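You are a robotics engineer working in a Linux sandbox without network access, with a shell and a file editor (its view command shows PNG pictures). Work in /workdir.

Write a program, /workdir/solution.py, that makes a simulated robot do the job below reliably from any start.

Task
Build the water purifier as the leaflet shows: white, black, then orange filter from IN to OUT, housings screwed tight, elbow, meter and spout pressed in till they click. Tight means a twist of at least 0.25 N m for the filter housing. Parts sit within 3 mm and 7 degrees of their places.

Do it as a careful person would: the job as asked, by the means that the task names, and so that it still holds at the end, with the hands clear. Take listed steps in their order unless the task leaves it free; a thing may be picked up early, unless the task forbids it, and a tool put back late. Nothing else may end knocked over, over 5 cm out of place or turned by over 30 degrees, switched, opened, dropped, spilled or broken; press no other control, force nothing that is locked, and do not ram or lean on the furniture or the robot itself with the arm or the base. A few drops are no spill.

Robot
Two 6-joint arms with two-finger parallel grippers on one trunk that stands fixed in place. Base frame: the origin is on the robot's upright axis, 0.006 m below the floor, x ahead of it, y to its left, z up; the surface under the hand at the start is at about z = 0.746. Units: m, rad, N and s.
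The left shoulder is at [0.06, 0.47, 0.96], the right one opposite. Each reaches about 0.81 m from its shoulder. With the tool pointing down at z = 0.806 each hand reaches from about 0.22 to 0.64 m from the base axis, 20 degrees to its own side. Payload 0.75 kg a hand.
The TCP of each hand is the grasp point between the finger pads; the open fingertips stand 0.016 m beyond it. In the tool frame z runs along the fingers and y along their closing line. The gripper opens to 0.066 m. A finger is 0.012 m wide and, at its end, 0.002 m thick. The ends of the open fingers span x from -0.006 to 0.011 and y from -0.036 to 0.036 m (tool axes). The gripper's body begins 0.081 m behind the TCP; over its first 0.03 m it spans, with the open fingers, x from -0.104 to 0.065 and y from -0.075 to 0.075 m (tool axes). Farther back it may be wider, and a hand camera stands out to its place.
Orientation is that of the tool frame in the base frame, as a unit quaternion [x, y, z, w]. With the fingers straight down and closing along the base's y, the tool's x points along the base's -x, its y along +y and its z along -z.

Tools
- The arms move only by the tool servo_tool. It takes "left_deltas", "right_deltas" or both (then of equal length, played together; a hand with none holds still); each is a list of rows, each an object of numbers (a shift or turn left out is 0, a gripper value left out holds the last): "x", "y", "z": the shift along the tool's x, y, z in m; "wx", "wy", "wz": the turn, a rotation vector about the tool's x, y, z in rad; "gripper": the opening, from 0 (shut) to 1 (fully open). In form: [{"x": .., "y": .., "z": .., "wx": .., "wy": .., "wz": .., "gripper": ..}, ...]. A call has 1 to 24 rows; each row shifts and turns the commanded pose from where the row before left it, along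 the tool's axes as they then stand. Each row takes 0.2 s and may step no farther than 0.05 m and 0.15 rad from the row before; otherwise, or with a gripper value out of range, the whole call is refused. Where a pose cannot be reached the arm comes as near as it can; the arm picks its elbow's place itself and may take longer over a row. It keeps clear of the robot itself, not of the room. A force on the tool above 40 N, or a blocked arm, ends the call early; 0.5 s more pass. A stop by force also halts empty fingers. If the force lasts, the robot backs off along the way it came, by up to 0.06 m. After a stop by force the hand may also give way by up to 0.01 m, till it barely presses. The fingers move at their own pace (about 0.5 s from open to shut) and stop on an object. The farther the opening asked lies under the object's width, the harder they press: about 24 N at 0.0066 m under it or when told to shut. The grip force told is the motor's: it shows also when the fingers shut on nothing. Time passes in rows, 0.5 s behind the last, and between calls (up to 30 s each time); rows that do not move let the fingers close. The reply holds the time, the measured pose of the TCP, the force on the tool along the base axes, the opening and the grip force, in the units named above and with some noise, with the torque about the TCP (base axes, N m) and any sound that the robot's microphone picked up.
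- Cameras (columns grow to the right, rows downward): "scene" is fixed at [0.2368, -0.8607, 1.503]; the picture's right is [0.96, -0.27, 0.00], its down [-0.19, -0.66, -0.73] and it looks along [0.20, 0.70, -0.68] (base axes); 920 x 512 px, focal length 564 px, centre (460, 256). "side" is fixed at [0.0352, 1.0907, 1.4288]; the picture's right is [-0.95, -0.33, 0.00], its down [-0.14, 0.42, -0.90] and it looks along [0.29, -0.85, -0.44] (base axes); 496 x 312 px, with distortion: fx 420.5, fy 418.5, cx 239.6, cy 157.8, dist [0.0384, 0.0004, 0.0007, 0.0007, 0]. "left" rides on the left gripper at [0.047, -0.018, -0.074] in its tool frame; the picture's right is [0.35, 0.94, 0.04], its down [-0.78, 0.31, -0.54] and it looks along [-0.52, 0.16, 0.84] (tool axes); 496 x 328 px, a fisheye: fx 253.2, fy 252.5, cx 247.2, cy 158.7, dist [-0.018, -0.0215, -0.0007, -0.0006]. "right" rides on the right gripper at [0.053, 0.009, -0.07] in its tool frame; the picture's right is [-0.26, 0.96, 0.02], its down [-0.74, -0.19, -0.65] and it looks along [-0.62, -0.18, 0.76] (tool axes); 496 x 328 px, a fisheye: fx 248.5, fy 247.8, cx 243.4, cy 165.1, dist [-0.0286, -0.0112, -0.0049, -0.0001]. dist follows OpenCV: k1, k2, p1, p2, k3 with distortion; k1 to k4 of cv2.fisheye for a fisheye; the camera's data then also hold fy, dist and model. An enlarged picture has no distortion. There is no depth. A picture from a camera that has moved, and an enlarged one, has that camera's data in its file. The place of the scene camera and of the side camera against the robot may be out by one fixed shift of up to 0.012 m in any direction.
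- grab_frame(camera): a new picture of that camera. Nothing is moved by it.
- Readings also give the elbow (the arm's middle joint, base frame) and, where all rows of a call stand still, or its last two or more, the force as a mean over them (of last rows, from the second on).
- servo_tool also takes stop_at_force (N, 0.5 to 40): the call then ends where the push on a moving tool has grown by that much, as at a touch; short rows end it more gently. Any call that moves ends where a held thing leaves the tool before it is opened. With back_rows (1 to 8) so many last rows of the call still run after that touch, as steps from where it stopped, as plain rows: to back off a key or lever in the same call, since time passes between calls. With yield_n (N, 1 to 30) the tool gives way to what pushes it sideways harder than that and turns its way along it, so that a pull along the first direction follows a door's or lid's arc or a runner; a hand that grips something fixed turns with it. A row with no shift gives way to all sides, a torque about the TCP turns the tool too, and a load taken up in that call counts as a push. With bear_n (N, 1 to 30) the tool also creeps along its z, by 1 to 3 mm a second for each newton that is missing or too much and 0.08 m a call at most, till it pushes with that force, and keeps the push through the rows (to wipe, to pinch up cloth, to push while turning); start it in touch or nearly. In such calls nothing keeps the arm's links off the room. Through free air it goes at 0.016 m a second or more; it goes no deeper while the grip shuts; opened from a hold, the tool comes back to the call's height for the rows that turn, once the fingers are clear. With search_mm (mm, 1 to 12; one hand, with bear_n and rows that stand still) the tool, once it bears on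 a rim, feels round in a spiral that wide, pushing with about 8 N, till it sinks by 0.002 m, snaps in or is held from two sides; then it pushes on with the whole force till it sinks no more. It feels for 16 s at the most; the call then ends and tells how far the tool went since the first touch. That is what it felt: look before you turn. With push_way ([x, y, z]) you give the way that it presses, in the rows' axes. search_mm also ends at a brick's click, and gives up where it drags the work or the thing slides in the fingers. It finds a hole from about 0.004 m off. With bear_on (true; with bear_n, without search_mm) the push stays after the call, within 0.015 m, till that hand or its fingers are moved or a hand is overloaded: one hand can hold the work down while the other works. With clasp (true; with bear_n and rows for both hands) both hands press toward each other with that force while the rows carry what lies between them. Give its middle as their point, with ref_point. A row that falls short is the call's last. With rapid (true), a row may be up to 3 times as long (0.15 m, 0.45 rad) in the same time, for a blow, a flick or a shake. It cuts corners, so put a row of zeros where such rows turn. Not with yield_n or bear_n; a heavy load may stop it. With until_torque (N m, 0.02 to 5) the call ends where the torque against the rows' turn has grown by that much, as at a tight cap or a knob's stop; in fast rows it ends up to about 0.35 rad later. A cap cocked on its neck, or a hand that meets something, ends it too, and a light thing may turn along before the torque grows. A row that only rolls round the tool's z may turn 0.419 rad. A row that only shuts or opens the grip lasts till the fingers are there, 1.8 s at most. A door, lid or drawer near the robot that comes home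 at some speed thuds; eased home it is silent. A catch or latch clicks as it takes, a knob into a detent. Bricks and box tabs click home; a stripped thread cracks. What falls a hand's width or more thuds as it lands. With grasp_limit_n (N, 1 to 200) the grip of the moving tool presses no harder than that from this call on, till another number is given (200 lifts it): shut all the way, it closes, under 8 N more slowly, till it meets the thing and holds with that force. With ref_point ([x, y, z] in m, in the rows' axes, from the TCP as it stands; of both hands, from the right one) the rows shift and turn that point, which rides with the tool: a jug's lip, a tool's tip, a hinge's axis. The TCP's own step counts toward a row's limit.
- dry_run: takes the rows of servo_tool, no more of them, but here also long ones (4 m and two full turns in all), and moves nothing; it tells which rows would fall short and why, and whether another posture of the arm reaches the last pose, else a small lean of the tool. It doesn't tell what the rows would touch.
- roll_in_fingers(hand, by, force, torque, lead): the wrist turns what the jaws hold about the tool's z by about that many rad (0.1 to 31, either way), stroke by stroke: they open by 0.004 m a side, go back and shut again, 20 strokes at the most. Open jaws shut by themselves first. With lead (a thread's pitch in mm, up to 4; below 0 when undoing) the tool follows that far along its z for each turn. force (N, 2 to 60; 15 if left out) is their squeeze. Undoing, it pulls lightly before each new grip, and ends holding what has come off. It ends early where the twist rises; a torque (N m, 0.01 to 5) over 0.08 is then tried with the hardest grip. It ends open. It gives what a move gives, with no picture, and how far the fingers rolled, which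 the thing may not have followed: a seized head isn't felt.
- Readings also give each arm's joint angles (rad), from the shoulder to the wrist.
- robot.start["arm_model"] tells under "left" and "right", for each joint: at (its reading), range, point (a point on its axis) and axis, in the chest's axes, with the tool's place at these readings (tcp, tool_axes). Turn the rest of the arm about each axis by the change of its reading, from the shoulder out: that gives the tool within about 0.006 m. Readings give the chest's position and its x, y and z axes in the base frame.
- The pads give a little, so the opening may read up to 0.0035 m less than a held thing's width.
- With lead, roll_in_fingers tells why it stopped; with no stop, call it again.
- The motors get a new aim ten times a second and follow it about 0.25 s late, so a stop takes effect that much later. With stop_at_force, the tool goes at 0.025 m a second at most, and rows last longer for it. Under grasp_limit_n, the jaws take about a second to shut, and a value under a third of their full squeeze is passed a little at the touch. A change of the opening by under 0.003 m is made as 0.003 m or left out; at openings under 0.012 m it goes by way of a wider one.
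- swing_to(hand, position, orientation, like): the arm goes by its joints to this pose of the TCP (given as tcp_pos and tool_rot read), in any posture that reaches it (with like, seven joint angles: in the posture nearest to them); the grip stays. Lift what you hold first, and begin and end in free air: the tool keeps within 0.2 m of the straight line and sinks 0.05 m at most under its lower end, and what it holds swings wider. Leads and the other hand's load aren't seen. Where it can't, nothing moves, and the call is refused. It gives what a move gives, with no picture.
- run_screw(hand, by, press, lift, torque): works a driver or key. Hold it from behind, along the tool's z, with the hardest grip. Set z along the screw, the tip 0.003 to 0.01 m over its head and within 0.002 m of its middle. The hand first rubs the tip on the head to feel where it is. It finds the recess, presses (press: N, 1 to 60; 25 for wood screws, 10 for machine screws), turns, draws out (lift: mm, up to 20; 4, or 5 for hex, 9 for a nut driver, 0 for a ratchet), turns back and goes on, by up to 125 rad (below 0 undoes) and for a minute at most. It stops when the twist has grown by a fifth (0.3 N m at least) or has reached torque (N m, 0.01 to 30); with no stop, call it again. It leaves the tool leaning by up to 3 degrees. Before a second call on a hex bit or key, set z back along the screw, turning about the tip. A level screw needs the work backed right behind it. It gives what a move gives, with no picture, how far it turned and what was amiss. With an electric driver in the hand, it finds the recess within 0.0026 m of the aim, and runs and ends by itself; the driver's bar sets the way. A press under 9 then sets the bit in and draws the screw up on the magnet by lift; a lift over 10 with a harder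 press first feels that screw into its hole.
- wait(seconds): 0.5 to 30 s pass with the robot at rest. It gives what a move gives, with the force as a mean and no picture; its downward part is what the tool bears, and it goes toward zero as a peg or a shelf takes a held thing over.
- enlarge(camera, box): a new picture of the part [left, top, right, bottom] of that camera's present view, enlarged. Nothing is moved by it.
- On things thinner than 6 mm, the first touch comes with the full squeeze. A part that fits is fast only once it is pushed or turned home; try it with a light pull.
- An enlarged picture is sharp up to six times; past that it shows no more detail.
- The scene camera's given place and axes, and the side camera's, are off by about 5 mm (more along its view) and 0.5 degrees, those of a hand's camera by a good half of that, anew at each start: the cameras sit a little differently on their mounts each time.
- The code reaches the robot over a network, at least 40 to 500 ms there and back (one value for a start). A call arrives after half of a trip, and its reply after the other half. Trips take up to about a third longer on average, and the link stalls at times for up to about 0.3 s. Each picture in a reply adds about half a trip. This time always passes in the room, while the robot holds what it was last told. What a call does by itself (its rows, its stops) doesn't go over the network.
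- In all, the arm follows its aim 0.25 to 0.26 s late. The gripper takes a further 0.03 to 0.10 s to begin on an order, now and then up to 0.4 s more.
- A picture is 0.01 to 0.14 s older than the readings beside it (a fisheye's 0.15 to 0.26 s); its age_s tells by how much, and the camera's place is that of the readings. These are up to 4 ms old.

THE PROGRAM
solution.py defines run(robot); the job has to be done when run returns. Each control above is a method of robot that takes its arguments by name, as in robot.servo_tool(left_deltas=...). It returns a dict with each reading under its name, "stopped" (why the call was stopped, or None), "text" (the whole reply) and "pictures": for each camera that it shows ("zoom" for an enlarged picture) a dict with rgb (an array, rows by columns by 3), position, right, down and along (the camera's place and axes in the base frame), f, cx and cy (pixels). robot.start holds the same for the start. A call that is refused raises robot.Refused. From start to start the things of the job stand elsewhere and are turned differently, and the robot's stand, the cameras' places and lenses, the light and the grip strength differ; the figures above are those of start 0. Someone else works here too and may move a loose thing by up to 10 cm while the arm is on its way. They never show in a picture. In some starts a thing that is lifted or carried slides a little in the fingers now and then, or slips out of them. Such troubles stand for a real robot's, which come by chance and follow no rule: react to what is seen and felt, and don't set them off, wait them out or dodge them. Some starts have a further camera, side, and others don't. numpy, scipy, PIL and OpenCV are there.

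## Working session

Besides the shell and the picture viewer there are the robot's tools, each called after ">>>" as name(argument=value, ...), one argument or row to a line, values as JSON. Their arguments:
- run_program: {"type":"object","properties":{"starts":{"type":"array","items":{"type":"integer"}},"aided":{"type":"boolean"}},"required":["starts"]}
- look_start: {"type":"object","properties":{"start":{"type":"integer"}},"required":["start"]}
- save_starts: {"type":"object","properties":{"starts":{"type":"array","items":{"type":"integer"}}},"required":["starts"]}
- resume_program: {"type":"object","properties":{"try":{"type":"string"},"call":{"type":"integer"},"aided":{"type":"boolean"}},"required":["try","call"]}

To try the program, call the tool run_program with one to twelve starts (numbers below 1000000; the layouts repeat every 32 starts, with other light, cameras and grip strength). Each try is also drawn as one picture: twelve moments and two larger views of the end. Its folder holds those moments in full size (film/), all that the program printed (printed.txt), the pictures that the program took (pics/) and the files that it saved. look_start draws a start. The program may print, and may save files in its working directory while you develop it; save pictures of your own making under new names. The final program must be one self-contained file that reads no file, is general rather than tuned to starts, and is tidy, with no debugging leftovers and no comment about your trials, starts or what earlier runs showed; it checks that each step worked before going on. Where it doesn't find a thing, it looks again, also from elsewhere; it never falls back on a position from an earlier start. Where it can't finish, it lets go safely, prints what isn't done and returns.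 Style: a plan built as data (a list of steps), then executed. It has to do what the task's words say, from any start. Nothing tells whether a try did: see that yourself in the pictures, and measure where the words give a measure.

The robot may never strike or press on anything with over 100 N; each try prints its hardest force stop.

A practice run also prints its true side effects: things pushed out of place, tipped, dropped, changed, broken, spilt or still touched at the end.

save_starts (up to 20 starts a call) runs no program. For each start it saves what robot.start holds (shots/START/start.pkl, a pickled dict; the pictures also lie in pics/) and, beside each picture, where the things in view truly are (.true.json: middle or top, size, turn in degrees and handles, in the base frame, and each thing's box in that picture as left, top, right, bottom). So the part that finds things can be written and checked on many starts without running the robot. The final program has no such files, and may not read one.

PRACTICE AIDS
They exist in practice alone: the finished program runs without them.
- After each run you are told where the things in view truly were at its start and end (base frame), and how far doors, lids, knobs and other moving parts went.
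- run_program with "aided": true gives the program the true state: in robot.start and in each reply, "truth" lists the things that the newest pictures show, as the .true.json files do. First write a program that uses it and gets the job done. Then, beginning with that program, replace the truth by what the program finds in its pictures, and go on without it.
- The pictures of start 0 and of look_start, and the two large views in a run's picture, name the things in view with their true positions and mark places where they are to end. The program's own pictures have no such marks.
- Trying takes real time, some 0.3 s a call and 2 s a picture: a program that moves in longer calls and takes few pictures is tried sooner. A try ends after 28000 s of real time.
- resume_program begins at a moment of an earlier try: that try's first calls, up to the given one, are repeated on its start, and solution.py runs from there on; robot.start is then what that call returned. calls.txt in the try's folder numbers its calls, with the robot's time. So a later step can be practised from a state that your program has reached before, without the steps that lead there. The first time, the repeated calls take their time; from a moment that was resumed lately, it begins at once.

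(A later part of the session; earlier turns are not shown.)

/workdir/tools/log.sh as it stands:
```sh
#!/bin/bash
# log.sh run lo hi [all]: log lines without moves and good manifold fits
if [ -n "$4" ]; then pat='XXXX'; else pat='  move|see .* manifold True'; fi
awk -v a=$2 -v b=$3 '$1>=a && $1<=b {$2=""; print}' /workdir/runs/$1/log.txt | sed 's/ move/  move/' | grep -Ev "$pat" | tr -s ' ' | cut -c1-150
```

```bash
cd /workdir && cat src/b_shape.py src/c_models.py
```

```text
# ------------------------------------------------------------------------------------------------------ shapes

# log(red / green), log(blue / green), the leeway of each, and the range of log(brightness)
COLOURS = {
    "any": (0.0, 0.0, 99, 99, 0.0, 9.0),
    "white": (0.03, -0.08, 0.17, 0.18, 4.7, 9.0),
    "grey": (0.02, -0.04, 0.14, 0.15, 4.45, 5.45),
    "black": (0.06, -0.08, 0.18, 0.18, 0.0, 4.15),
    "red": (0.72, -0.18, 0.24, 0.17, 4.2, 9.0),
    "orange": (0.36, -0.85, 0.22, 0.38, 3.7, 4.9),
    "brass": (0.38, -1.25, 0.22, 0.6, 3.6, 9.0),
    "yellow": (0.17, -1.0, 0.2, 0.42, 4.45, 9.0),
    "green": (-0.56, -0.43, 0.36, 0.26, 3.7, 9.0),
    "blue": (-0.42, 0.3, 0.33, 0.24, 3.8, 9.0),
    "purple": (0.38, 0.42, 0.3, 0.35, 3.8, 9.0),
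    "wood": (0.13, -0.42, 0.17, 0.25, 4.4, 9.0),
}
COLOUR_NAMES = list(COLOURS)
COLOUR_TABLE = np.array(list(COLOURS.values()), np.float32)


class Shape:
    """The form of a thing, given in mm: its edges, its solids and spots of its colours."""

    def __init__(self, spacing=2.0):
        self.spacing = spacing
        self.edges = np.zeros((0, 9))
        self.spots = np.zeros((0, 4))
        self.rods = np.zeros((0, 7))
        self.hulls = []
        self.colour = "any"

    def _add_edges(self, points, tangents, radius, pitch):
        extras = np.tile((radius * MM, pitch * MM, COLOUR_NAMES.index(self.colour)), (len(points), 1))
        self.edges = np.vstack([self.edges, np.c_[points * MM, unit(tangents), extras]])

    def _count(self, length, least=1):
        return max(least, int(length / self.spacing + 0.4321))

    def path(self, points, radius=0.0):
        """A sharp edge through the points or, with a radius, both outlines of a tube round them."""
        points = np.asarray(points, float)
        steps = np.diff(points, axis=0)
        for side in (radius, -radius) if radius else (0.0,):
            self._add_edges(points[:-1] + steps / 2, steps, side, np.linalg.norm(steps, axis=1).mean())

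    def line(self, a, b, radius=0.0):
        self.path(np.linspace(a, b, self._count(norm(np.subtract(a, b))) + 1), radius)

    def loop(self, corners, radius=0.0):
        for a, b in zip(corners, np.roll(corners, 1, axis=0)):
            self.line(a, b, radius)

    def circle(self, centre, radius, axis=Z, thickness=0.0):
        count = self._count(2 * np.pi * radius, 20)
        points = ring_of(centre, radius, axis, count)
        for side in (thickness, -thickness) if thickness else (0.0,):
            self._add_edges(points, cross(axis, points - centre), side, 2 * np.pi * radius / count)

    def rod(self, a, b, radius):
        self.rods = np.vstack([self.rods, np.r_[a, b, radius] * MM])

    def hull(self, corners):
        corners = np.asarray(corners, float) * MM
        self.hulls.append((corners, np.unique(ConvexHull(corners).equations.round(7), axis=0)))

    def paint(self, points):
        points = np.asarray(points, float) * MM
        if self.colour != "any":
            self.spots = np.vstack([self.spots, np.c_[points, np.full(len(points), COLOUR_NAMES.index(self.colour))]])

    def drum(self, radius, low, high, at=(0, 0, 0), axis=Z, rims=(True, True), painted=True):
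        """A cylinder from low to high along the axis."""
        a, b = np.add(at, low * axis), np.add(at, high * axis)
        self.rod(a, b, radius)
        self.line(a, b, radius)
        for end, sharp in zip((a, b), rims):
            if sharp:
                self.circle(end, radius, axis)
        if painted:
            for share in (0.5,) if high - low < 30 else (0.2, 0.5, 0.8):
                self.paint(ring_of(a + share * (b - a), radius, axis, 10))

    def face(self, radius, height, depth, at=(0, 0, 0), axis=Z, painted=0.6):
        """The round face that a chamfer of this depth leaves; it is painted at that share of its radius."""
        centre = np.add(at, height * axis)
        self.rod(centre - depth * axis, centre, radius)
        self.circle(centre, radius, axis)
        if painted:
            self.paint(ring_of(centre, painted * radius, axis, 6))

    def block(self, x, y, z):
        self.hull(list(itertools.product(x, y, z)))
        outline = [(x[0], y[0]), (x[1], y[0]), (x[1], y[1]), (x[0], y[1])]
        for height in z:
            self.loop([(*corner, height) for corner in outline])

    def pipe(self, points, radius):
        self.path(points, radius)
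        for a, b in zip(points[:-1:2], points[2::2]):
            self.rod(a, b, radius - 0.3)

    def bounds(self):
        """The middle and the radius of a ball that holds the shape."""
        points = np.vstack([self.edges[:, :3], self.rods[:, :3], self.rods[:, 3:6]] + [h[0] for h in self.hulls])
        pads = np.zeros(len(points))
        pads[:len(self.edges) + 2 * len(self.rods)] = np.r_[np.abs(self.edges[:, 6]), np.tile(self.rods[:, 6], 2)]
        middle = (points.min(0) + points.max(0)) / 2
        return middle, float((np.linalg.norm(points - middle, axis=1) + pads).max())

    def skin(self):
        """Points all over the round solids."""
        return np.vstack([ring_of(centre, rod[6], unit(rod[3:6] - rod[:3]), 12 if rod[6] > 4 * MM else 4)
                          for rod in self.rods
                          for centre in np.linspace(rod[:3], rod[3:6], 2 + int(norm(rod[3:6] - rod[:3]) / 0.02))])

    def spot_normals(self):
        spots, ways = self.spots[:, :3], 1.5 * MM * np.eye(3)
        return unit(np.stack([self.distance(spots + way) - self.distance(spots - way) for way in ways], 1))

    def chief_colour(self):
        return np.bincount(self.spots[:, 3].astype(int), minlength=1).argmax()

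    def hides(self, points, eye, margin=-0.35 * MM):
        """Which points the solids hide from the eye, all in the shape's frame."""
        rays = eye - points
        hidden = np.zeros(len(points), bool)
        with np.errstate(divide="ignore", invalid="ignore"):
            if len(self.rods):
                starts, spans, radii = self.rods[:, :3], self.rods[:, 3:6] - self.rods[:, :3], self.rods[:, 6]
                axes, lengths = unit(spans), np.linalg.norm(spans, axis=1)
                height, climb = points @ axes.T - (starts * axes).sum(1), rays @ axes.T
                a = (rays ** 2).sum(1)[:, None] - climb ** 2 + 1e-14
                b = (points * rays).sum(1)[:, None] - rays @ starts.T - height * climb
                c = ((points ** 2).sum(1)[:, None] - 2 * points @ starts.T + (starts ** 2).sum(1) - height ** 2
                     - (radii + margin) ** 2)
                root = np.sqrt(b * b - a * c)
                slack = max(margin, -0.05 * MM)
                foot, top = (-slack - height) / climb, (lengths + slack - height) / climb
                enter = np.maximum(np.maximum((-b - root) / a, np.minimum(foot, top)), 0)
                leave = np.minimum(np.minimum((-b + root) / a, np.maximum(foot, top)), 1)
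                hidden |= (enter < leave).any(1)
            for _, planes in self.hulls:
                climb = rays @ planes[:, :3].T
                crossing = (margin - planes[:, 3] - points @ planes[:, :3].T) / climb
                enter = np.where(climb < 0, crossing, 0).max(1)
                leave = np.where(climb >= 0, crossing, 1).min(1)
                hidden |= np.maximum(enter, 0) < np.minimum(leave, 1)
        return hidden

    def outline(self, eye):
        """The edge points as they appear from the eye, in the shape's frame."""
        points, tangents, radii = self.edges[:, :3], self.edges[:, 3:6], self.edges[:, 6:7]
        toward = eye - points
        toward -= tangents * (toward * tangents).sum(1, keepdims=True)
        ratio = np.minimum(np.abs(radii) / (np.linalg.norm(toward, axis=1, keepdims=True) + 1e-9), 1)
        toward = unit(toward)
        return points + np.abs(radii) * ratio * toward + radii * np.sqrt(1 - ratio ** 2) * cross(tangents, toward)

    def distance(self, points):
        """How far each point lies from the solids, at the least; below zero inside them."""
        gaps = np.full(len(points), np.inf)
        if len(self.rods):
            middles, spans = (self.rods[:, :3] + self.rods[:, 3:6]) / 2, self.rods[:, 3:6] - self.rods[:, :3]
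            axes = unit(spans)
            height = points @ axes.T - (middles * axes).sum(1)
            square = (points ** 2).sum(1)[:, None] - 2 * points @ middles.T + (middles ** 2).sum(1) - height ** 2
            out = np.sqrt(np.maximum(square, 0)) - self.rods[:, 6]
            up = np.abs(height) - np.linalg.norm(spans, axis=1) / 2
            gaps = np.where((out > 0) & (up > 0), np.hypot(out, up), np.maximum(out, up)).min(1)
        for _, planes in self.hulls:
            gaps = np.minimum(gaps, (points @ planes[:, :3].T + planes[:, 3]).max(1))
        return gaps


def manifold_shape():
    """Its frame: at the foot of the middle boss, x away from the ports, y toward IN, z up."""
    shape, edge = Shape(3.0), 6.3
    shape.colour = "white"
    corners = [(-96.2, -143.7), (36.2, -143.7), (36.2, 143.7), (-96.2, 143.7)]
    levels = (-edge, edge - 30)
    for level in levels:
        shape.loop([(*corner, level) for corner in corners], edge)
    for corner in corners:
        shape.line((*corner, levels[0]), (*corner, levels[1]), edge)
    shape.hull([np.add((*corner, level), edge * unit(way)) for corner in corners for level in levels
                for way in itertools.product((-1, 0, 1), repeat=3) if any(way)])
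    shape.paint([(x, y, 0) for x in (-32, 32) for y in (-130, -45, 45, 130)])
    for (x, y, top), colour in zip(PORTS.values(), ("green", "any", "blue")):
        shape.colour = "white"
        shape.drum(13, 0, top - 4, (x, y, 0), rims=(True, False), painted=False)
        shape.colour = colour
        shape.drum(12, top - 4, top, (x, y, 0), painted=False)
        shape.circle((x, y, top), 8.2)
        shape.paint(ring_of((x, y, top), 10, Z, 6))
    shape.colour = "grey"
    for y in BOSSES.values():
        shape.drum(24.5, 0, 14, (0, y, 0), painted=False)
        shape.face(22.5, 16, 2, (0, y, 0), painted=0)
        shape.drum(7, 16, 32, (0, y, 0), rims=(False, True), painted=False)
    for end in (1, -1):
        shape.hull(list(itertools.product((-44, -16), (140 * end, 170 * end), (-30, -24))))
    return shape


def ring_shape():
    shape = Shape(3.0)
    shape.colour = "red"
    shape.circle((0, 0, 2.5), 27.3, Z, 2.6)
    centres = ring_of((0, 0, 2.5), 27.3, Z, 16)
    for a, b in zip(centres, np.roll(centres, 1, axis=0)):
        shape.rod(a, b, 2.2)
    shape.paint(centres + 2 * Z)
    return shape


def filter_shape(colour):
    shape = Shape(2.5)
    shape.colour = colour
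    shape.drum(19, 6, 89, rims=(False, False))
    shape.colour = "grey"
    for low, end in ((0, 0), (89, 95)):
        shape.drum(19.5, low, low + 6, painted=False)
        shape.circle((0, 0, end), 8.5)
        shape.paint(ring_of((0, 0, end), 14, Z, 6))
    return shape


def plug_shape():
    shape = Shape(2.0)
    shape.colour = "yellow"
    shape.drum(7.1, 0, 8.5, rims=(True, False), painted=False)
    shape.drum(12, 8.5, 16)
    shape.rod((0, 0, 16), (0, 0, 17), 11)
    shape.paint(np.vstack([ring_of((0, 0, 17), 7, Z, 6), ring_of((0, 0, 0), 4, Z, 3)]))
    return shape


def insert_shape(side_colour, end_colour):
    shape = Shape(1.5)
    shape.colour = side_colour
    shape.drum(6.1, 1, 17)
    shape.colour = end_colour
    shape.face(5.2, 18, 1)
    shape.face(5.2, 0, 1, axis=-Z)
    return shape


def meter_shape():
    shape = Shape(2.0)
    shape.colour = "brass"
    shape.drum(6, 0, 17, rims=(True, False))
    shape.drum(9.3, 17, 27.2, rims=(True, False), painted=False)
    shape.paint(ring_of((0, 0, 0), 3, Z, 3))
    shape.colour = "black"
    shape.drum(19, 27.2, 40.3)
    shape.paint(ring_of((0, 0, 27.2), 14, Z, 4))
    shape.colour = "white"
    shape.face(16.5, 41.7, 1.4)
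    return shape


def bend(radius, height, angle, count):
    angles = np.linspace(0, angle, count)
    return np.c_[radius * (1 - np.cos(angles)), 0 * angles, height + radius * np.sin(angles)]


def elbow_shape():
    shape = Shape(2.0)
    shape.colour = "green"
    shape.drum(6.1, 0, 16.8, rims=(True, False))
    shape.drum(9.5, 16.8, 23.8)
    shape.drum(8.5, 23.8, 32.2, rims=(False, False))
    shape.pipe(bend(8.5, 32.2, np.pi / 2, 9), 8.5)
    shape.drum(8.5, 8.5, 20.3, (0, 0, 40.7), X, rims=(False, True))
    shape.colour = "white"
    shape.drum(7, 20.3, 24.4, (0, 0, 40.7), X, rims=(False, True))
    return shape


def spout_shape():
    shape = Shape(2.5)
    shape.drum(6, 0, 17, rims=(True, False))
    shape.drum(9.5, 17, 24)
    shape.drum(5.9, 24, 84.1, rims=(False, False))
    shape.pipe(bend(24.9, 84.1, np.pi, 25), 5.9)
    shape.drum(5.9, 69.1, 84.1, (49.8, 0, 0), rims=(True, False))
    return shape


def housing_shape():
    shape = Shape(3.5)
    shape.drum(28.5, 16, 100, rims=(False, False))
    shape.colour = "blue"
    shape.drum(29.4, 0, 16)
    shape.circle((0, 0, 0), 26.4)
    shape.drum(29.3, 100, 120)
    shape.face(26.3, 123, 3)
    return shape


def holder_shape():
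    shape = Shape(3.0)
    shape.colour = "wood"
    shape.block((-22, 22), (-85, 85), (0, 5))
    for y in HOLDER_SOCKETS:
        shape.drum(13, 5, 23, (0, y, 0), painted=False)
        shape.circle((0, y, 23), 6.5)
        shape.paint(ring_of((0, y, 23), 9.5, Z, 4))
    return shape


def rack_shape():
    shape = Shape(5.0)
    shape.colour = "wood"
    shape.block((-30, 30), (-125, 125), (0, 4.5))
    for x in (-14, 14):
        shape.block((x - 3.8, x + 3.8), (-125, 125), (4.5, RACK_HEIGHT))
        shape.paint([(x, y, RACK_HEIGHT) for y in (-90, -45, 0, 45, 90)])
    return shape


def leaflet_shape():
    """The board leans back from its foot, which lies along y."""
    shape, up = Shape(12.0), np.array([np.sin(30 * DEG), 0, np.cos(30 * DEG)])
    shape.colour = "white"
    corners = [y * Y + rise * up + 3 * Z for y, rise in ((-210, 0), (210, 0), (210, 297), (-210, 297))]
    shape.loop(corners)
    shape.hull(corners + [(150, y, 0) for y in (-170, 170)])
    shape.paint([y * Y + rise * up + 4 * Z for y, rise in itertools.product((-202, 202), (20, 100, 180, 280))])
    return shape


def fingers_shape(opening):
    """Both fingers in the tool's frame, at an opening in mm."""
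    shape = Shape(1.5)
    shape.colour = "black"
    for side in (1, -1):
        corners = (FINGER + (0, opening / 2, 0)) * (1, side, 1)
        for a, b in ((0, 1), (1, 4), (2, 5)):
            shape.line(corners[a], corners[b])
        shape.hull(corners)
        shape.paint((np.array([(3, 1.2, 5), (0, 2.2, -5), (6, 2.2, -5)]) + (0, opening / 2, 0)) * (1, side, 1))
    return shape


BOSSES = {"white": 90, "black": 0, "orange": -90}
PORTS = {"IN": (-78, 125, 38), "METER": (-78, 45, 20), "OUT": (-78, -125, 38)}
HOLDER_SOCKETS = (-60, 0, 60)
SOCKET_FLOOR = 7
RACK_HEIGHT = 13.8
MANIFOLD_HEIGHT, TAB_HEIGHT = 30, 6
# Corners of a finger, with y counted outward from half the opening.
FINGER = np.array([(8.45, 0, 16.3), (-1.55, 0, 16.3), (8.45, 1.4, 16.3), (-1.55, 1.4, 16.3), (-18.3, 4.7, -29.7),
                   (14.5, 15.3, -14.7), (19.6, 7, -40), (19, 26, -40), (-21, 6, -40), (-21, 14, -40)])

# A place for the fingers: the point between the pads (mm), the width there, how far that point lies from the
# fingertips, how much it is disliked, the way that the fingers close (None: any way across the part's axis), and the
# height on the part that fingers from above must not pass.
Grip = namedtuple("Grip", "point width bite cost closing floor", defaults=(0, None, None))
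# A kind of thing: what points down as it stands or lies, the likeliest first; the ways in which it may be put down;
# whether it is round; and the poses, in its own frame, in which it looks much the same.
Kind = namedtuple("Kind", "shape downs relays grips round twins", defaults=((-Z,), (), (), False, ()))

FILTER_GRIPS = (Grip((0, 0, 83), 38.5, 10), Grip((0, 0, 65), 38, 10, 0.4))
HOUSING_GRIPS = (Grip((0, 0, 110), 58.6, 10), Grip((0, 0, 85), 57, 10, 0.2), Grip((0, 0, 110), 58.6, 5, 0.8),
                 Grip((0, 0, 35), 57, 5, 1.2), Grip((0, 0, 9), 58.6, 6, 1.5))
INSERT_GRIPS = (Grip((0, 0, 13.5), 12, 4, floor=8),)
ELBOW_GRIPS = (Grip((8, 0, 36.5), 33, 3.5, 0, X), Grip((0, 0, 32), 17, 6, 0, Y))
SPOUT_GRIPS = (Grip((0, 0, 33), 11.8, 6, floor=25.5), Grip((0, 0, 50), 11.8, 6, 0.6), Grip((0, 0, 76), 11.8, 8, 1.2))
ELBOW_DOWNS = (Y - 0.05 * Z, -Y - 0.05 * Z)
ELBOW_TWINS = [pose(0.0407 * Z, turn(np.pi * unit(axis))) @ pose(-0.0407 * Z) for axis in (X, Z, X - Z)]
KINDS = {
    "manifold": Kind(manifold_shape()),
    "leaflet": Kind(leaflet_shape()),
    "holder": Kind(holder_shape()),
    "rack": Kind(rack_shape()),
    "ring": Kind(ring_shape(), (-Z,), (-Z,), (Grip((0, 27.3, 2.5), 5, 2.5, floor=0),), True),
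    **{f"{colour} filter": Kind(filter_shape(colour), (-Z, X), (-Z,), FILTER_GRIPS, True) for colour in BOSSES},
    "plug": Kind(plug_shape(), (-Z, Z, X - 0.55 * Z, X), (-Z,), (Grip((0, 0, 13), 24, 3, floor=9.5),), True),
    "housing": Kind(housing_shape(), (X, -Z, Z), (-Z, X), HOUSING_GRIPS, True, (pose(0.123 * Z, turn(np.pi * X)),)),
    "strainer": Kind(insert_shape("any", "grey"), (-Z, X), (-Z,), INSERT_GRIPS, True),
    "restrictor": Kind(insert_shape("purple", "purple"), (-Z, X), (-Z,), INSERT_GRIPS, True),
    "meter": Kind(meter_shape(), (-Z, Z, X - 0.48 * Z, X), (-Z,), (Grip((0, 0, 34), 38, 7),), True),
    "elbow": Kind(elbow_shape(), ELBOW_DOWNS, ELBOW_DOWNS, ELBOW_GRIPS, False, ELBOW_TWINS),
    "spout": Kind(spout_shape(), (Y, -Y), (Y, -Y), SPOUT_GRIPS),
}


def resting(shape, down):
    """The pose of a shape that rests on the plane z = 0 with its middle over the origin."""
    rotation = turn_onto(unit(down), -Z)
    middle = rotation @ shape.bounds[0] * (abs(down[2]) < 1)
    lowest = min([(corners @ rotation[2]).min() for corners, _ in shape.hulls] or [(shape.skin @ rotation[2]).min()])
    return pose((-middle[0], -middle[1], -lowest), rotation)
```

```bash
cd /workdir && cat src/i_move.py; cat exp/topple.py; cat exp/full.py
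```

```text
# ------------------------------------------------------------------------------------------------------ moving

def trimmed(trim, aside, most):
    """A sideways correction of the aim, once the hand is found so far aside of its line."""
    return np.clip(trim - unit(aside) * max(norm(aside) - MM, 0), -most, most)


class Mover:
    """Moves the arms, one at a time."""

    def __init__(self, robot):
        self.robot, self.cell = robot, Cell(robot)
        self.parkings = {side: parking(self.cell, arm) for side, arm in self.cell.arms.items()}

    def servo(self, arm, rows, **options):
        """Plays the rows up to their end or a stop; gives the last reply."""
        for first in range(0, len(rows), 24):
            held_at = arm.opening
            reply = self.robot.servo_tool(**{f"{arm.side}_deltas": rows[first:first + 24]}, **options)
            self.cell.read(reply)
            if reply["stopped"]:
                arm.drive.lose_command(arm.joints.read)
            if arm.load:
                heard = str(reply.get("heard"))
                arm.load.clicked = "pop" not in heard and (arm.load.clicked or "snap" in heard or "click" in heard)
                if arm.opening < 0.3 * held_at or "left the tool" in (reply["stopped"] or ""):
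                    thing, arm.load, arm.way_out = arm.load, None, (0, BACKING * Z)
                    thing.lose()
                    raise Trouble(f"the {thing.name} slipped out of the fingers")
            if reply["stopped"]:
                break
        return reply

    def follow(self, arm, path, push=None, **options):
        """Takes the arm through the postures: in free air, or else in touch and pushing down that hard."""
        before = arm.joints.read
        path = np.clip(path, LOWEST - 0.08, HIGHEST + 0.08) - arm.joints.offsets
        reply = self.servo(arm, arm.drive.rows(before, path, push or 0) + [{}], **options)
        if push is None and (reply["stopped"] or not arm.drive.learn(before, arm.joints.read)):
            raise Trouble(f"something held the {arm.side} arm up")
        return reply

    def glide(self, arm, hand, push=None):
        """Takes the hand to that frame while its load's foot, or else the hand itself, goes straight."""
        guide = arm.load.local if arm.load else pose()
        path = straight(arm, arm.hand.pose @ guide, hand @ guide, inverse(guide))
        if path is None:
            raise Trouble(f"the {arm.side} arm cannot go straight there")
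        return self.follow(arm, path, push)

    def set_opening(self, arm, opening):
        self.servo(arm, [{"gripper": float(np.clip(opening / FULL_OPENING, 0, 1))}])

    def draw(self, arm, start, way, length, step, hardest):
        """Takes the hand out of a tight place, step by step along a line from the start. Where it catches, it eases
        off, is steered back to the line and pulls harder. Gives the start as it had to be aimed at."""
        trim, pull, gone = np.zeros(3), 0, 0
        while gone < length:
            self.glide(arm, shifted(start, (gone + step) * way + trim), -pull)
            moved = (arm.hand.pose - start)[:3, 3]
            before, gone = gone, moved @ way
            trim = trimmed(trim, moved - gone * way, 5 * MM)
            if gone - before < step / 5:
                self.glide(arm, shifted(start, (gone - MM) * way + trim), 0)
                if pull >= hardest:
                    raise Trouble(f"the {arm.side} hand is caught")
                pull += 6
        return shifted(start, trim)

    def back_off(self, arm):
        """Opens the fingers, unless they carry something, and takes them away from what they were at."""
        if arm.way_out and not arm.load:
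            (opening, shift), arm.way_out, start = arm.way_out, None, arm.hand.pose
            if arm.opening < opening - 3 * MM:
                self.set_opening(arm, opening)
            self.glide(arm, shifted(self.draw(arm, start, unit(shift), 0.018, 0.013, 12), shift), 0)

    def park(self, *arms):
        for arm in arms:
            if np.abs(arm.q - self.parkings[arm.side]).max() > 0.25:
                self.follow(arm, route(self.cell, arm, self.parkings[arm.side], 0.9))

    def park_both(self):
        self.park(*self.cell.arms.values())

    def travel(self, arm, goal):
        self.park(*(other for other in self.cell.arms.values() if other is not arm))
        self.follow(arm, route(self.cell, arm, goal, 0.7 if arm.load else 0.9))


# ----------------------------------------------------------------------------------------------------- finding

class Finder(Mover):
    """Finds the things, and finds them again."""

    def survey(self):
        """Finds the manifold, aligns the fixed cameras by it, and looks through them for all else."""
        cell = self.cell
        if not (cell.manifold.parent or self.locate(cell.manifold)):
            raise Trouble("the manifold was not found")
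        self.park_both()
        cell.watch(cell.manifold, cell.fixed_cameras)
        for name in cell.fixed_cameras:
            if len(cell.known) < len(cell.things):
                cell.survey(name, cell.panorama(name))

    def calibrate(self, side):
        """Learns the errors of an arm and of its camera from views of the manifold and of the fingers."""
        cell, arm, good = self.cell, self.cell.arms[side], 0
        point = apply(cell.manifold.pose, np.array([-0.03, 0.04 if side == "left" else -0.04, 0]))
        for i, goal in enumerate(viewpoints(cell, arm, point, 7)):
            self.set_opening(arm, FULL_OPENING if i % 2 == 0 else 40 * MM)
            self.travel(arm, goal)
            view = cell.panorama(side)
            if i < 4:
                cell.see_fingers(view, arm)
            good += bool(cell.see(view, cell.manifold))
            if good > 3:
                cell.survey(side, view)
        if good < 4:
            raise Trouble(f"the {side} hand's camera did not see the manifold often enough")

    def stations(self, point, count, across=None):
        """Brings the nearer hand's camera to places from which it faces the point; gives its name at each."""
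        arm = self.cell.arms[min(HANDS, key=lambda side: norm(SHOULDERS[side] - point))]
        for goal in viewpoints(self.cell, arm, point, count, across):
            self.set_opening(arm, FULL_OPENING)
            self.travel(arm, goal)
            yield arm.side

    def views(self, last_seen):
        """Views that may show a missing thing, the likeliest first, each with the region to search."""
        cell, level = self.cell, self.cell.table.pose[2, 3]
        if last_seen is not None:
            for name in self.stations(np.r_[last_seen[:2], level], 2):
                yield name, cell.panorama(name), (last_seen, 0.14)
        self.park_both()
        for name in cell.fixed_cameras:
            yield name, cell.panorama(name), None
        for y, x in itertools.product((0.1, 0.4, -0.15, -0.5), (0.38, 0.68)):
            for name in self.stations(np.array([x, y, level]), 1):
                yield name, cell.panorama(name), (np.array([x, y]), 0.22)

    def see_in_port(self, thing, local):
        """Tells whether a bent fitting is seen near that pose on the manifold. One view may mistake its turn, so it is
        looked at from five sides, and the median of what they tell is taken."""
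        cell, twists = self.cell, []
        thing.set(cell.manifold, local, PORT_DOUBT)
        self.park_both()
        stations = self.stations(thing.middle, 5 - len(cell.fixed_cameras), thing.pose[:3, 1])
        for name in itertools.chain(cell.fixed_cameras, stations):
            if any(cell.watch(thing, [name], [cell.manifold], 0.08)):
                twists.append(twist_between(local, thing.local))
            thing.set(cell.manifold, local, PORT_DOUBT)
        if len(twists) > 1:
            thing.set(cell.manifold, nudged(local, np.median(twists, axis=0)), spreads(0.4, np.array([0.5, 0.5, 0.8])))
        return len(twists) > 1

    def see_at(self, thing, base, local):
        """Tells whether the thing is seen near that pose on the base; if not, it counts as lost."""
        cell = self.cell
        thing.set(base, local, rest_doubt(thing.kind, local, 3, 4) if base is cell.table else SEAT_DOUBT)
        near = [side for side in HANDS if norm(cell.cameras[side].pose[:3, 3] - thing.middle) < 0.45]
        if base is cell.table:
            seen = any(cell.watch(thing, near)) or any(cell.watch(thing, cell.fixed_cameras))
        elif thing.kind.round:
            seen = any(cell.watch(thing, near + cell.fixed_cameras, [base], max(0.05, thing.shape.bounds[1] + 0.02)))
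        else:
            seen = self.see_in_port(thing, local)
        if not seen:
            thing.lose()
        return seen

    def locate(self, thing, guess=None):
        """Looks for a lost thing at the guess (a base and a pose on it) and in every way that it may rest."""
        cell = self.cell
        for name, view, near in self.views(thing.last_seen):
            if guess:
                self.see_at(thing, *guess)
            if not thing.parent and thing.name in FITTINGS:
                if not cell.holder.parent:
                    cell.search(name, view, [cell.holder], (-Z,), near)
                cell.search_sockets(name, view, thing)
            if not thing.parent:
                cell.search(name, view, [thing], thing.kind.downs, near, (0, MANIFOLD_HEIGHT))
            if thing.parent:
                return True
        thing.blanks.clear()
        return False

    def find_the_rest(self):
        """Looks from elsewhere for the parts that the first views did not show."""
        cell, views = self.cell, self.views(None)
        while cell.missing and (found := next(views, None)):
            cell.survey(*found[:2], any_face=True)
        cell.mark_ground()
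ATTEMPTS=6
def topple(w,name,i,down,drop):
    c=w.cell; t=c.named(name)[i]
    if not t.parent and not w.locate(t): return
    rest=resting(t.shape,down)
    for _ in range(2):
        spots=sorted(free_spots(c,t,rest,.05,60),key=lambda s:norm((s-t.middle)[:2])+2*abs(min(norm((s-p)[:2]) for p in SHOULDERS.values())-.45))[:3]
        side=[Stop(c.table,pose(s)@a@resting(t.shape,X)) for s in spots[:1] for a in AZIMUTHS[::3]] if down[2]>.9 else []
        def choose(some): return cheapest(Carries(c,t,[Stop(c.table,pose(s+drop*Z)@a@rest)]+side) for s in spots for a in AZIMUTHS[::6])[1]
        if not choose([t]): dlog('NOTOPPLE',name); return
        leg=w.carry([t],choose)
        if leg.last: break
        w.see_left(leg)
        if not t.parent and not w.locate(t): return
    dlog('TOPPLED',name); t.lose(); w.locate(t)
SETS=[[('meter',0,Z,.002),('plug',0,X,.012),('strainer',0,X,.01),('white filter',0,X,.004),('spout',0,Y,.01)],
      [('plug',1,Z,.002),('meter',0,X,.012),('restrictor',0,X,.01),('black filter',0,X,.004),('housing',0,Z,.001),('ring',1,-Z,.02)]]
def run(robot):
    k=int(robot.start['left_tcp_pos'][0]*1e4)%2; print('set',k)
    run_steps(robot,PLAN[:4]+[Step('topple '+a[0],topple,a) for a in SETS[k]]+PLAN[4:])
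ATTEMPTS=7
def run(robot):
    run_steps(robot,PLAN)
```

```bash
cd /workdir && cat tools/f.sh; ls runs | tail -12; tools/f.sh 034_start3 90 200 | cut -c1-170 | head -70
```

```text
#!/bin/bash
# f.sh run lo hi: terse log
/workdir/tools/log.sh $1 $2 $3 | grep -v " at \|search\|see .* manifold\|see .* filter True" | cut -c1-135; echo
033_start28
033_start47
033_start55
033_start59
033_start60
033_start63
034_start0
034_start2
034_start3
034_start5
034_start7
034_start9
96 STEP 3 find the remaining parts
96 MISSING []
96 STEP 4 topple plug
100 see right plug True e0.96 c0.96 s1.00 [-1.3 -0.6 1. 0.1 -0.2 0. ]
102 see right plug True e0.98 c0.98 s1.00 [ 0.1 0.2 0.8 0.1 -0.1 0. ]
106 CLOSED plug op 22.3 of 24.0 [ 0.4 1.2 0.5 -0.2 0.1 -0.1]
110 see right plug True e0.97 c0.81 s0.63 [ 0.1 -0. 0.3 -0.3 -0.1 0.1]
110 INHAND plug [-0. 0.1 0.2 -0. -0.1 0. ]
113 TROUBLE something held the right arm up
113 FAILMOVE right 1 [ 4.6 -2.1 9.4 -1.2 2. -2.4] dq [ -6. -14.2 -10.6 3.8 15. 70.4] q [-0.08, 0.91, 1.41, 0.73, 1.52, -2.49] F [-5.9, 
115 TROUBLE something held the right arm up
115 FAILMOVE right 2 [ 3.4 -0.6 9.2 -1.3 2.1 -2.5] dq [ -2.9 -17.4 -3.3 5.4 10. 72.4] q [-0.08, 0.91, 1.41, 0.73, 1.52, -2.49] F [5.9, 
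117 TROUBLE something held the right arm up
117 FAILMOVE right 1 [ 2.7 0.5 10.3 -0.8 1.3 -1.4] dq [ 0.4 -20.3 -2.2 3. 12.4 50.7] q [-0.08, 0.91, 1.41, 0.73, 1.52, -2.49] F [-4.9, 
119 TROUBLE something held the right arm up
119 FAILMOVE right 1 [ 3.5 0.3 10.6 -0.2 -0.3 -0.6] dq [ -0. -23.9 0.8 3.9 5.7 19.4] q [-0.08, 0.91, 1.42, 0.74, 1.51, -2.46] F [-1.0, 
127 TROUBLE the plug needs another hold
137 LOCATED plug True [ 469.4 -357.3 780. ] [ 477.8 -416.5 756.3] [-0.8 0.3 0.6]
140 see right plug True e0.85 c1.00 s1.00 [ 0.3 0.4 1.6 1.1 0.9 -0.5]
142 see right plug True e0.93 c1.00 s1.00 [ 0.2 -0.3 0.5 0.1 0.1 -0. ]
146 CLOSED plug op 22.3 of 24.0 [ 0.3 0.6 1.5 -0. -0. 0.2]
150 see right plug True e1.00 c0.85 s0.68 [ 0.1 0. 0.1 -0.1 0.1 0. ]
150 INHAND plug [-0.1 0. 0.1 0.1 -0.1 0. ]
153 see right plug True e0.93 c0.67 s0.68 [-0.1 0. -0. -0.1 -0.3 0.1]
153 INHAND plug [ 0. -0. -0. -0.1 -0.1 -0. ]
163 see right plug True e0.73 c0.97 s1.00 [ 3. -1.3 0.4 0.3 0.2 -0.1]
163 SEEN plug True [ -11. -284.1 -17.9 -23.2 66.8 23.2]
167 see right plug True e0.79 c0.47 s1.00 [ 0.4 -1. -1. -0.3 0.4 0.1]
169 see right plug True e0.80 c0.36 s1.00 [-0. -0.2 0.6 -0.1 -0.1 0. ]
173 CLOSED plug op 22.3 of 24.0 [ 0.2 -0.6 -0.5 -0.1 0. 0.2]
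178 see right plug True e1.00 c0.41 s0.77 [ 0.2 0.1 0.2 1.2 -1.2 -0.1]
178 INHAND plug [ 0. -0.1 -0.3 -0.5 -1.2 -0. ]
182 see right plug True e1.00 c0.43 s0.77 [ 0.1 0. 0.3 0.3 -0.7 -0. ]
182 INHAND plug [ 0. -0. -0.2 -0.2 -0.4 0. ]
190 TOPPLED plug
```

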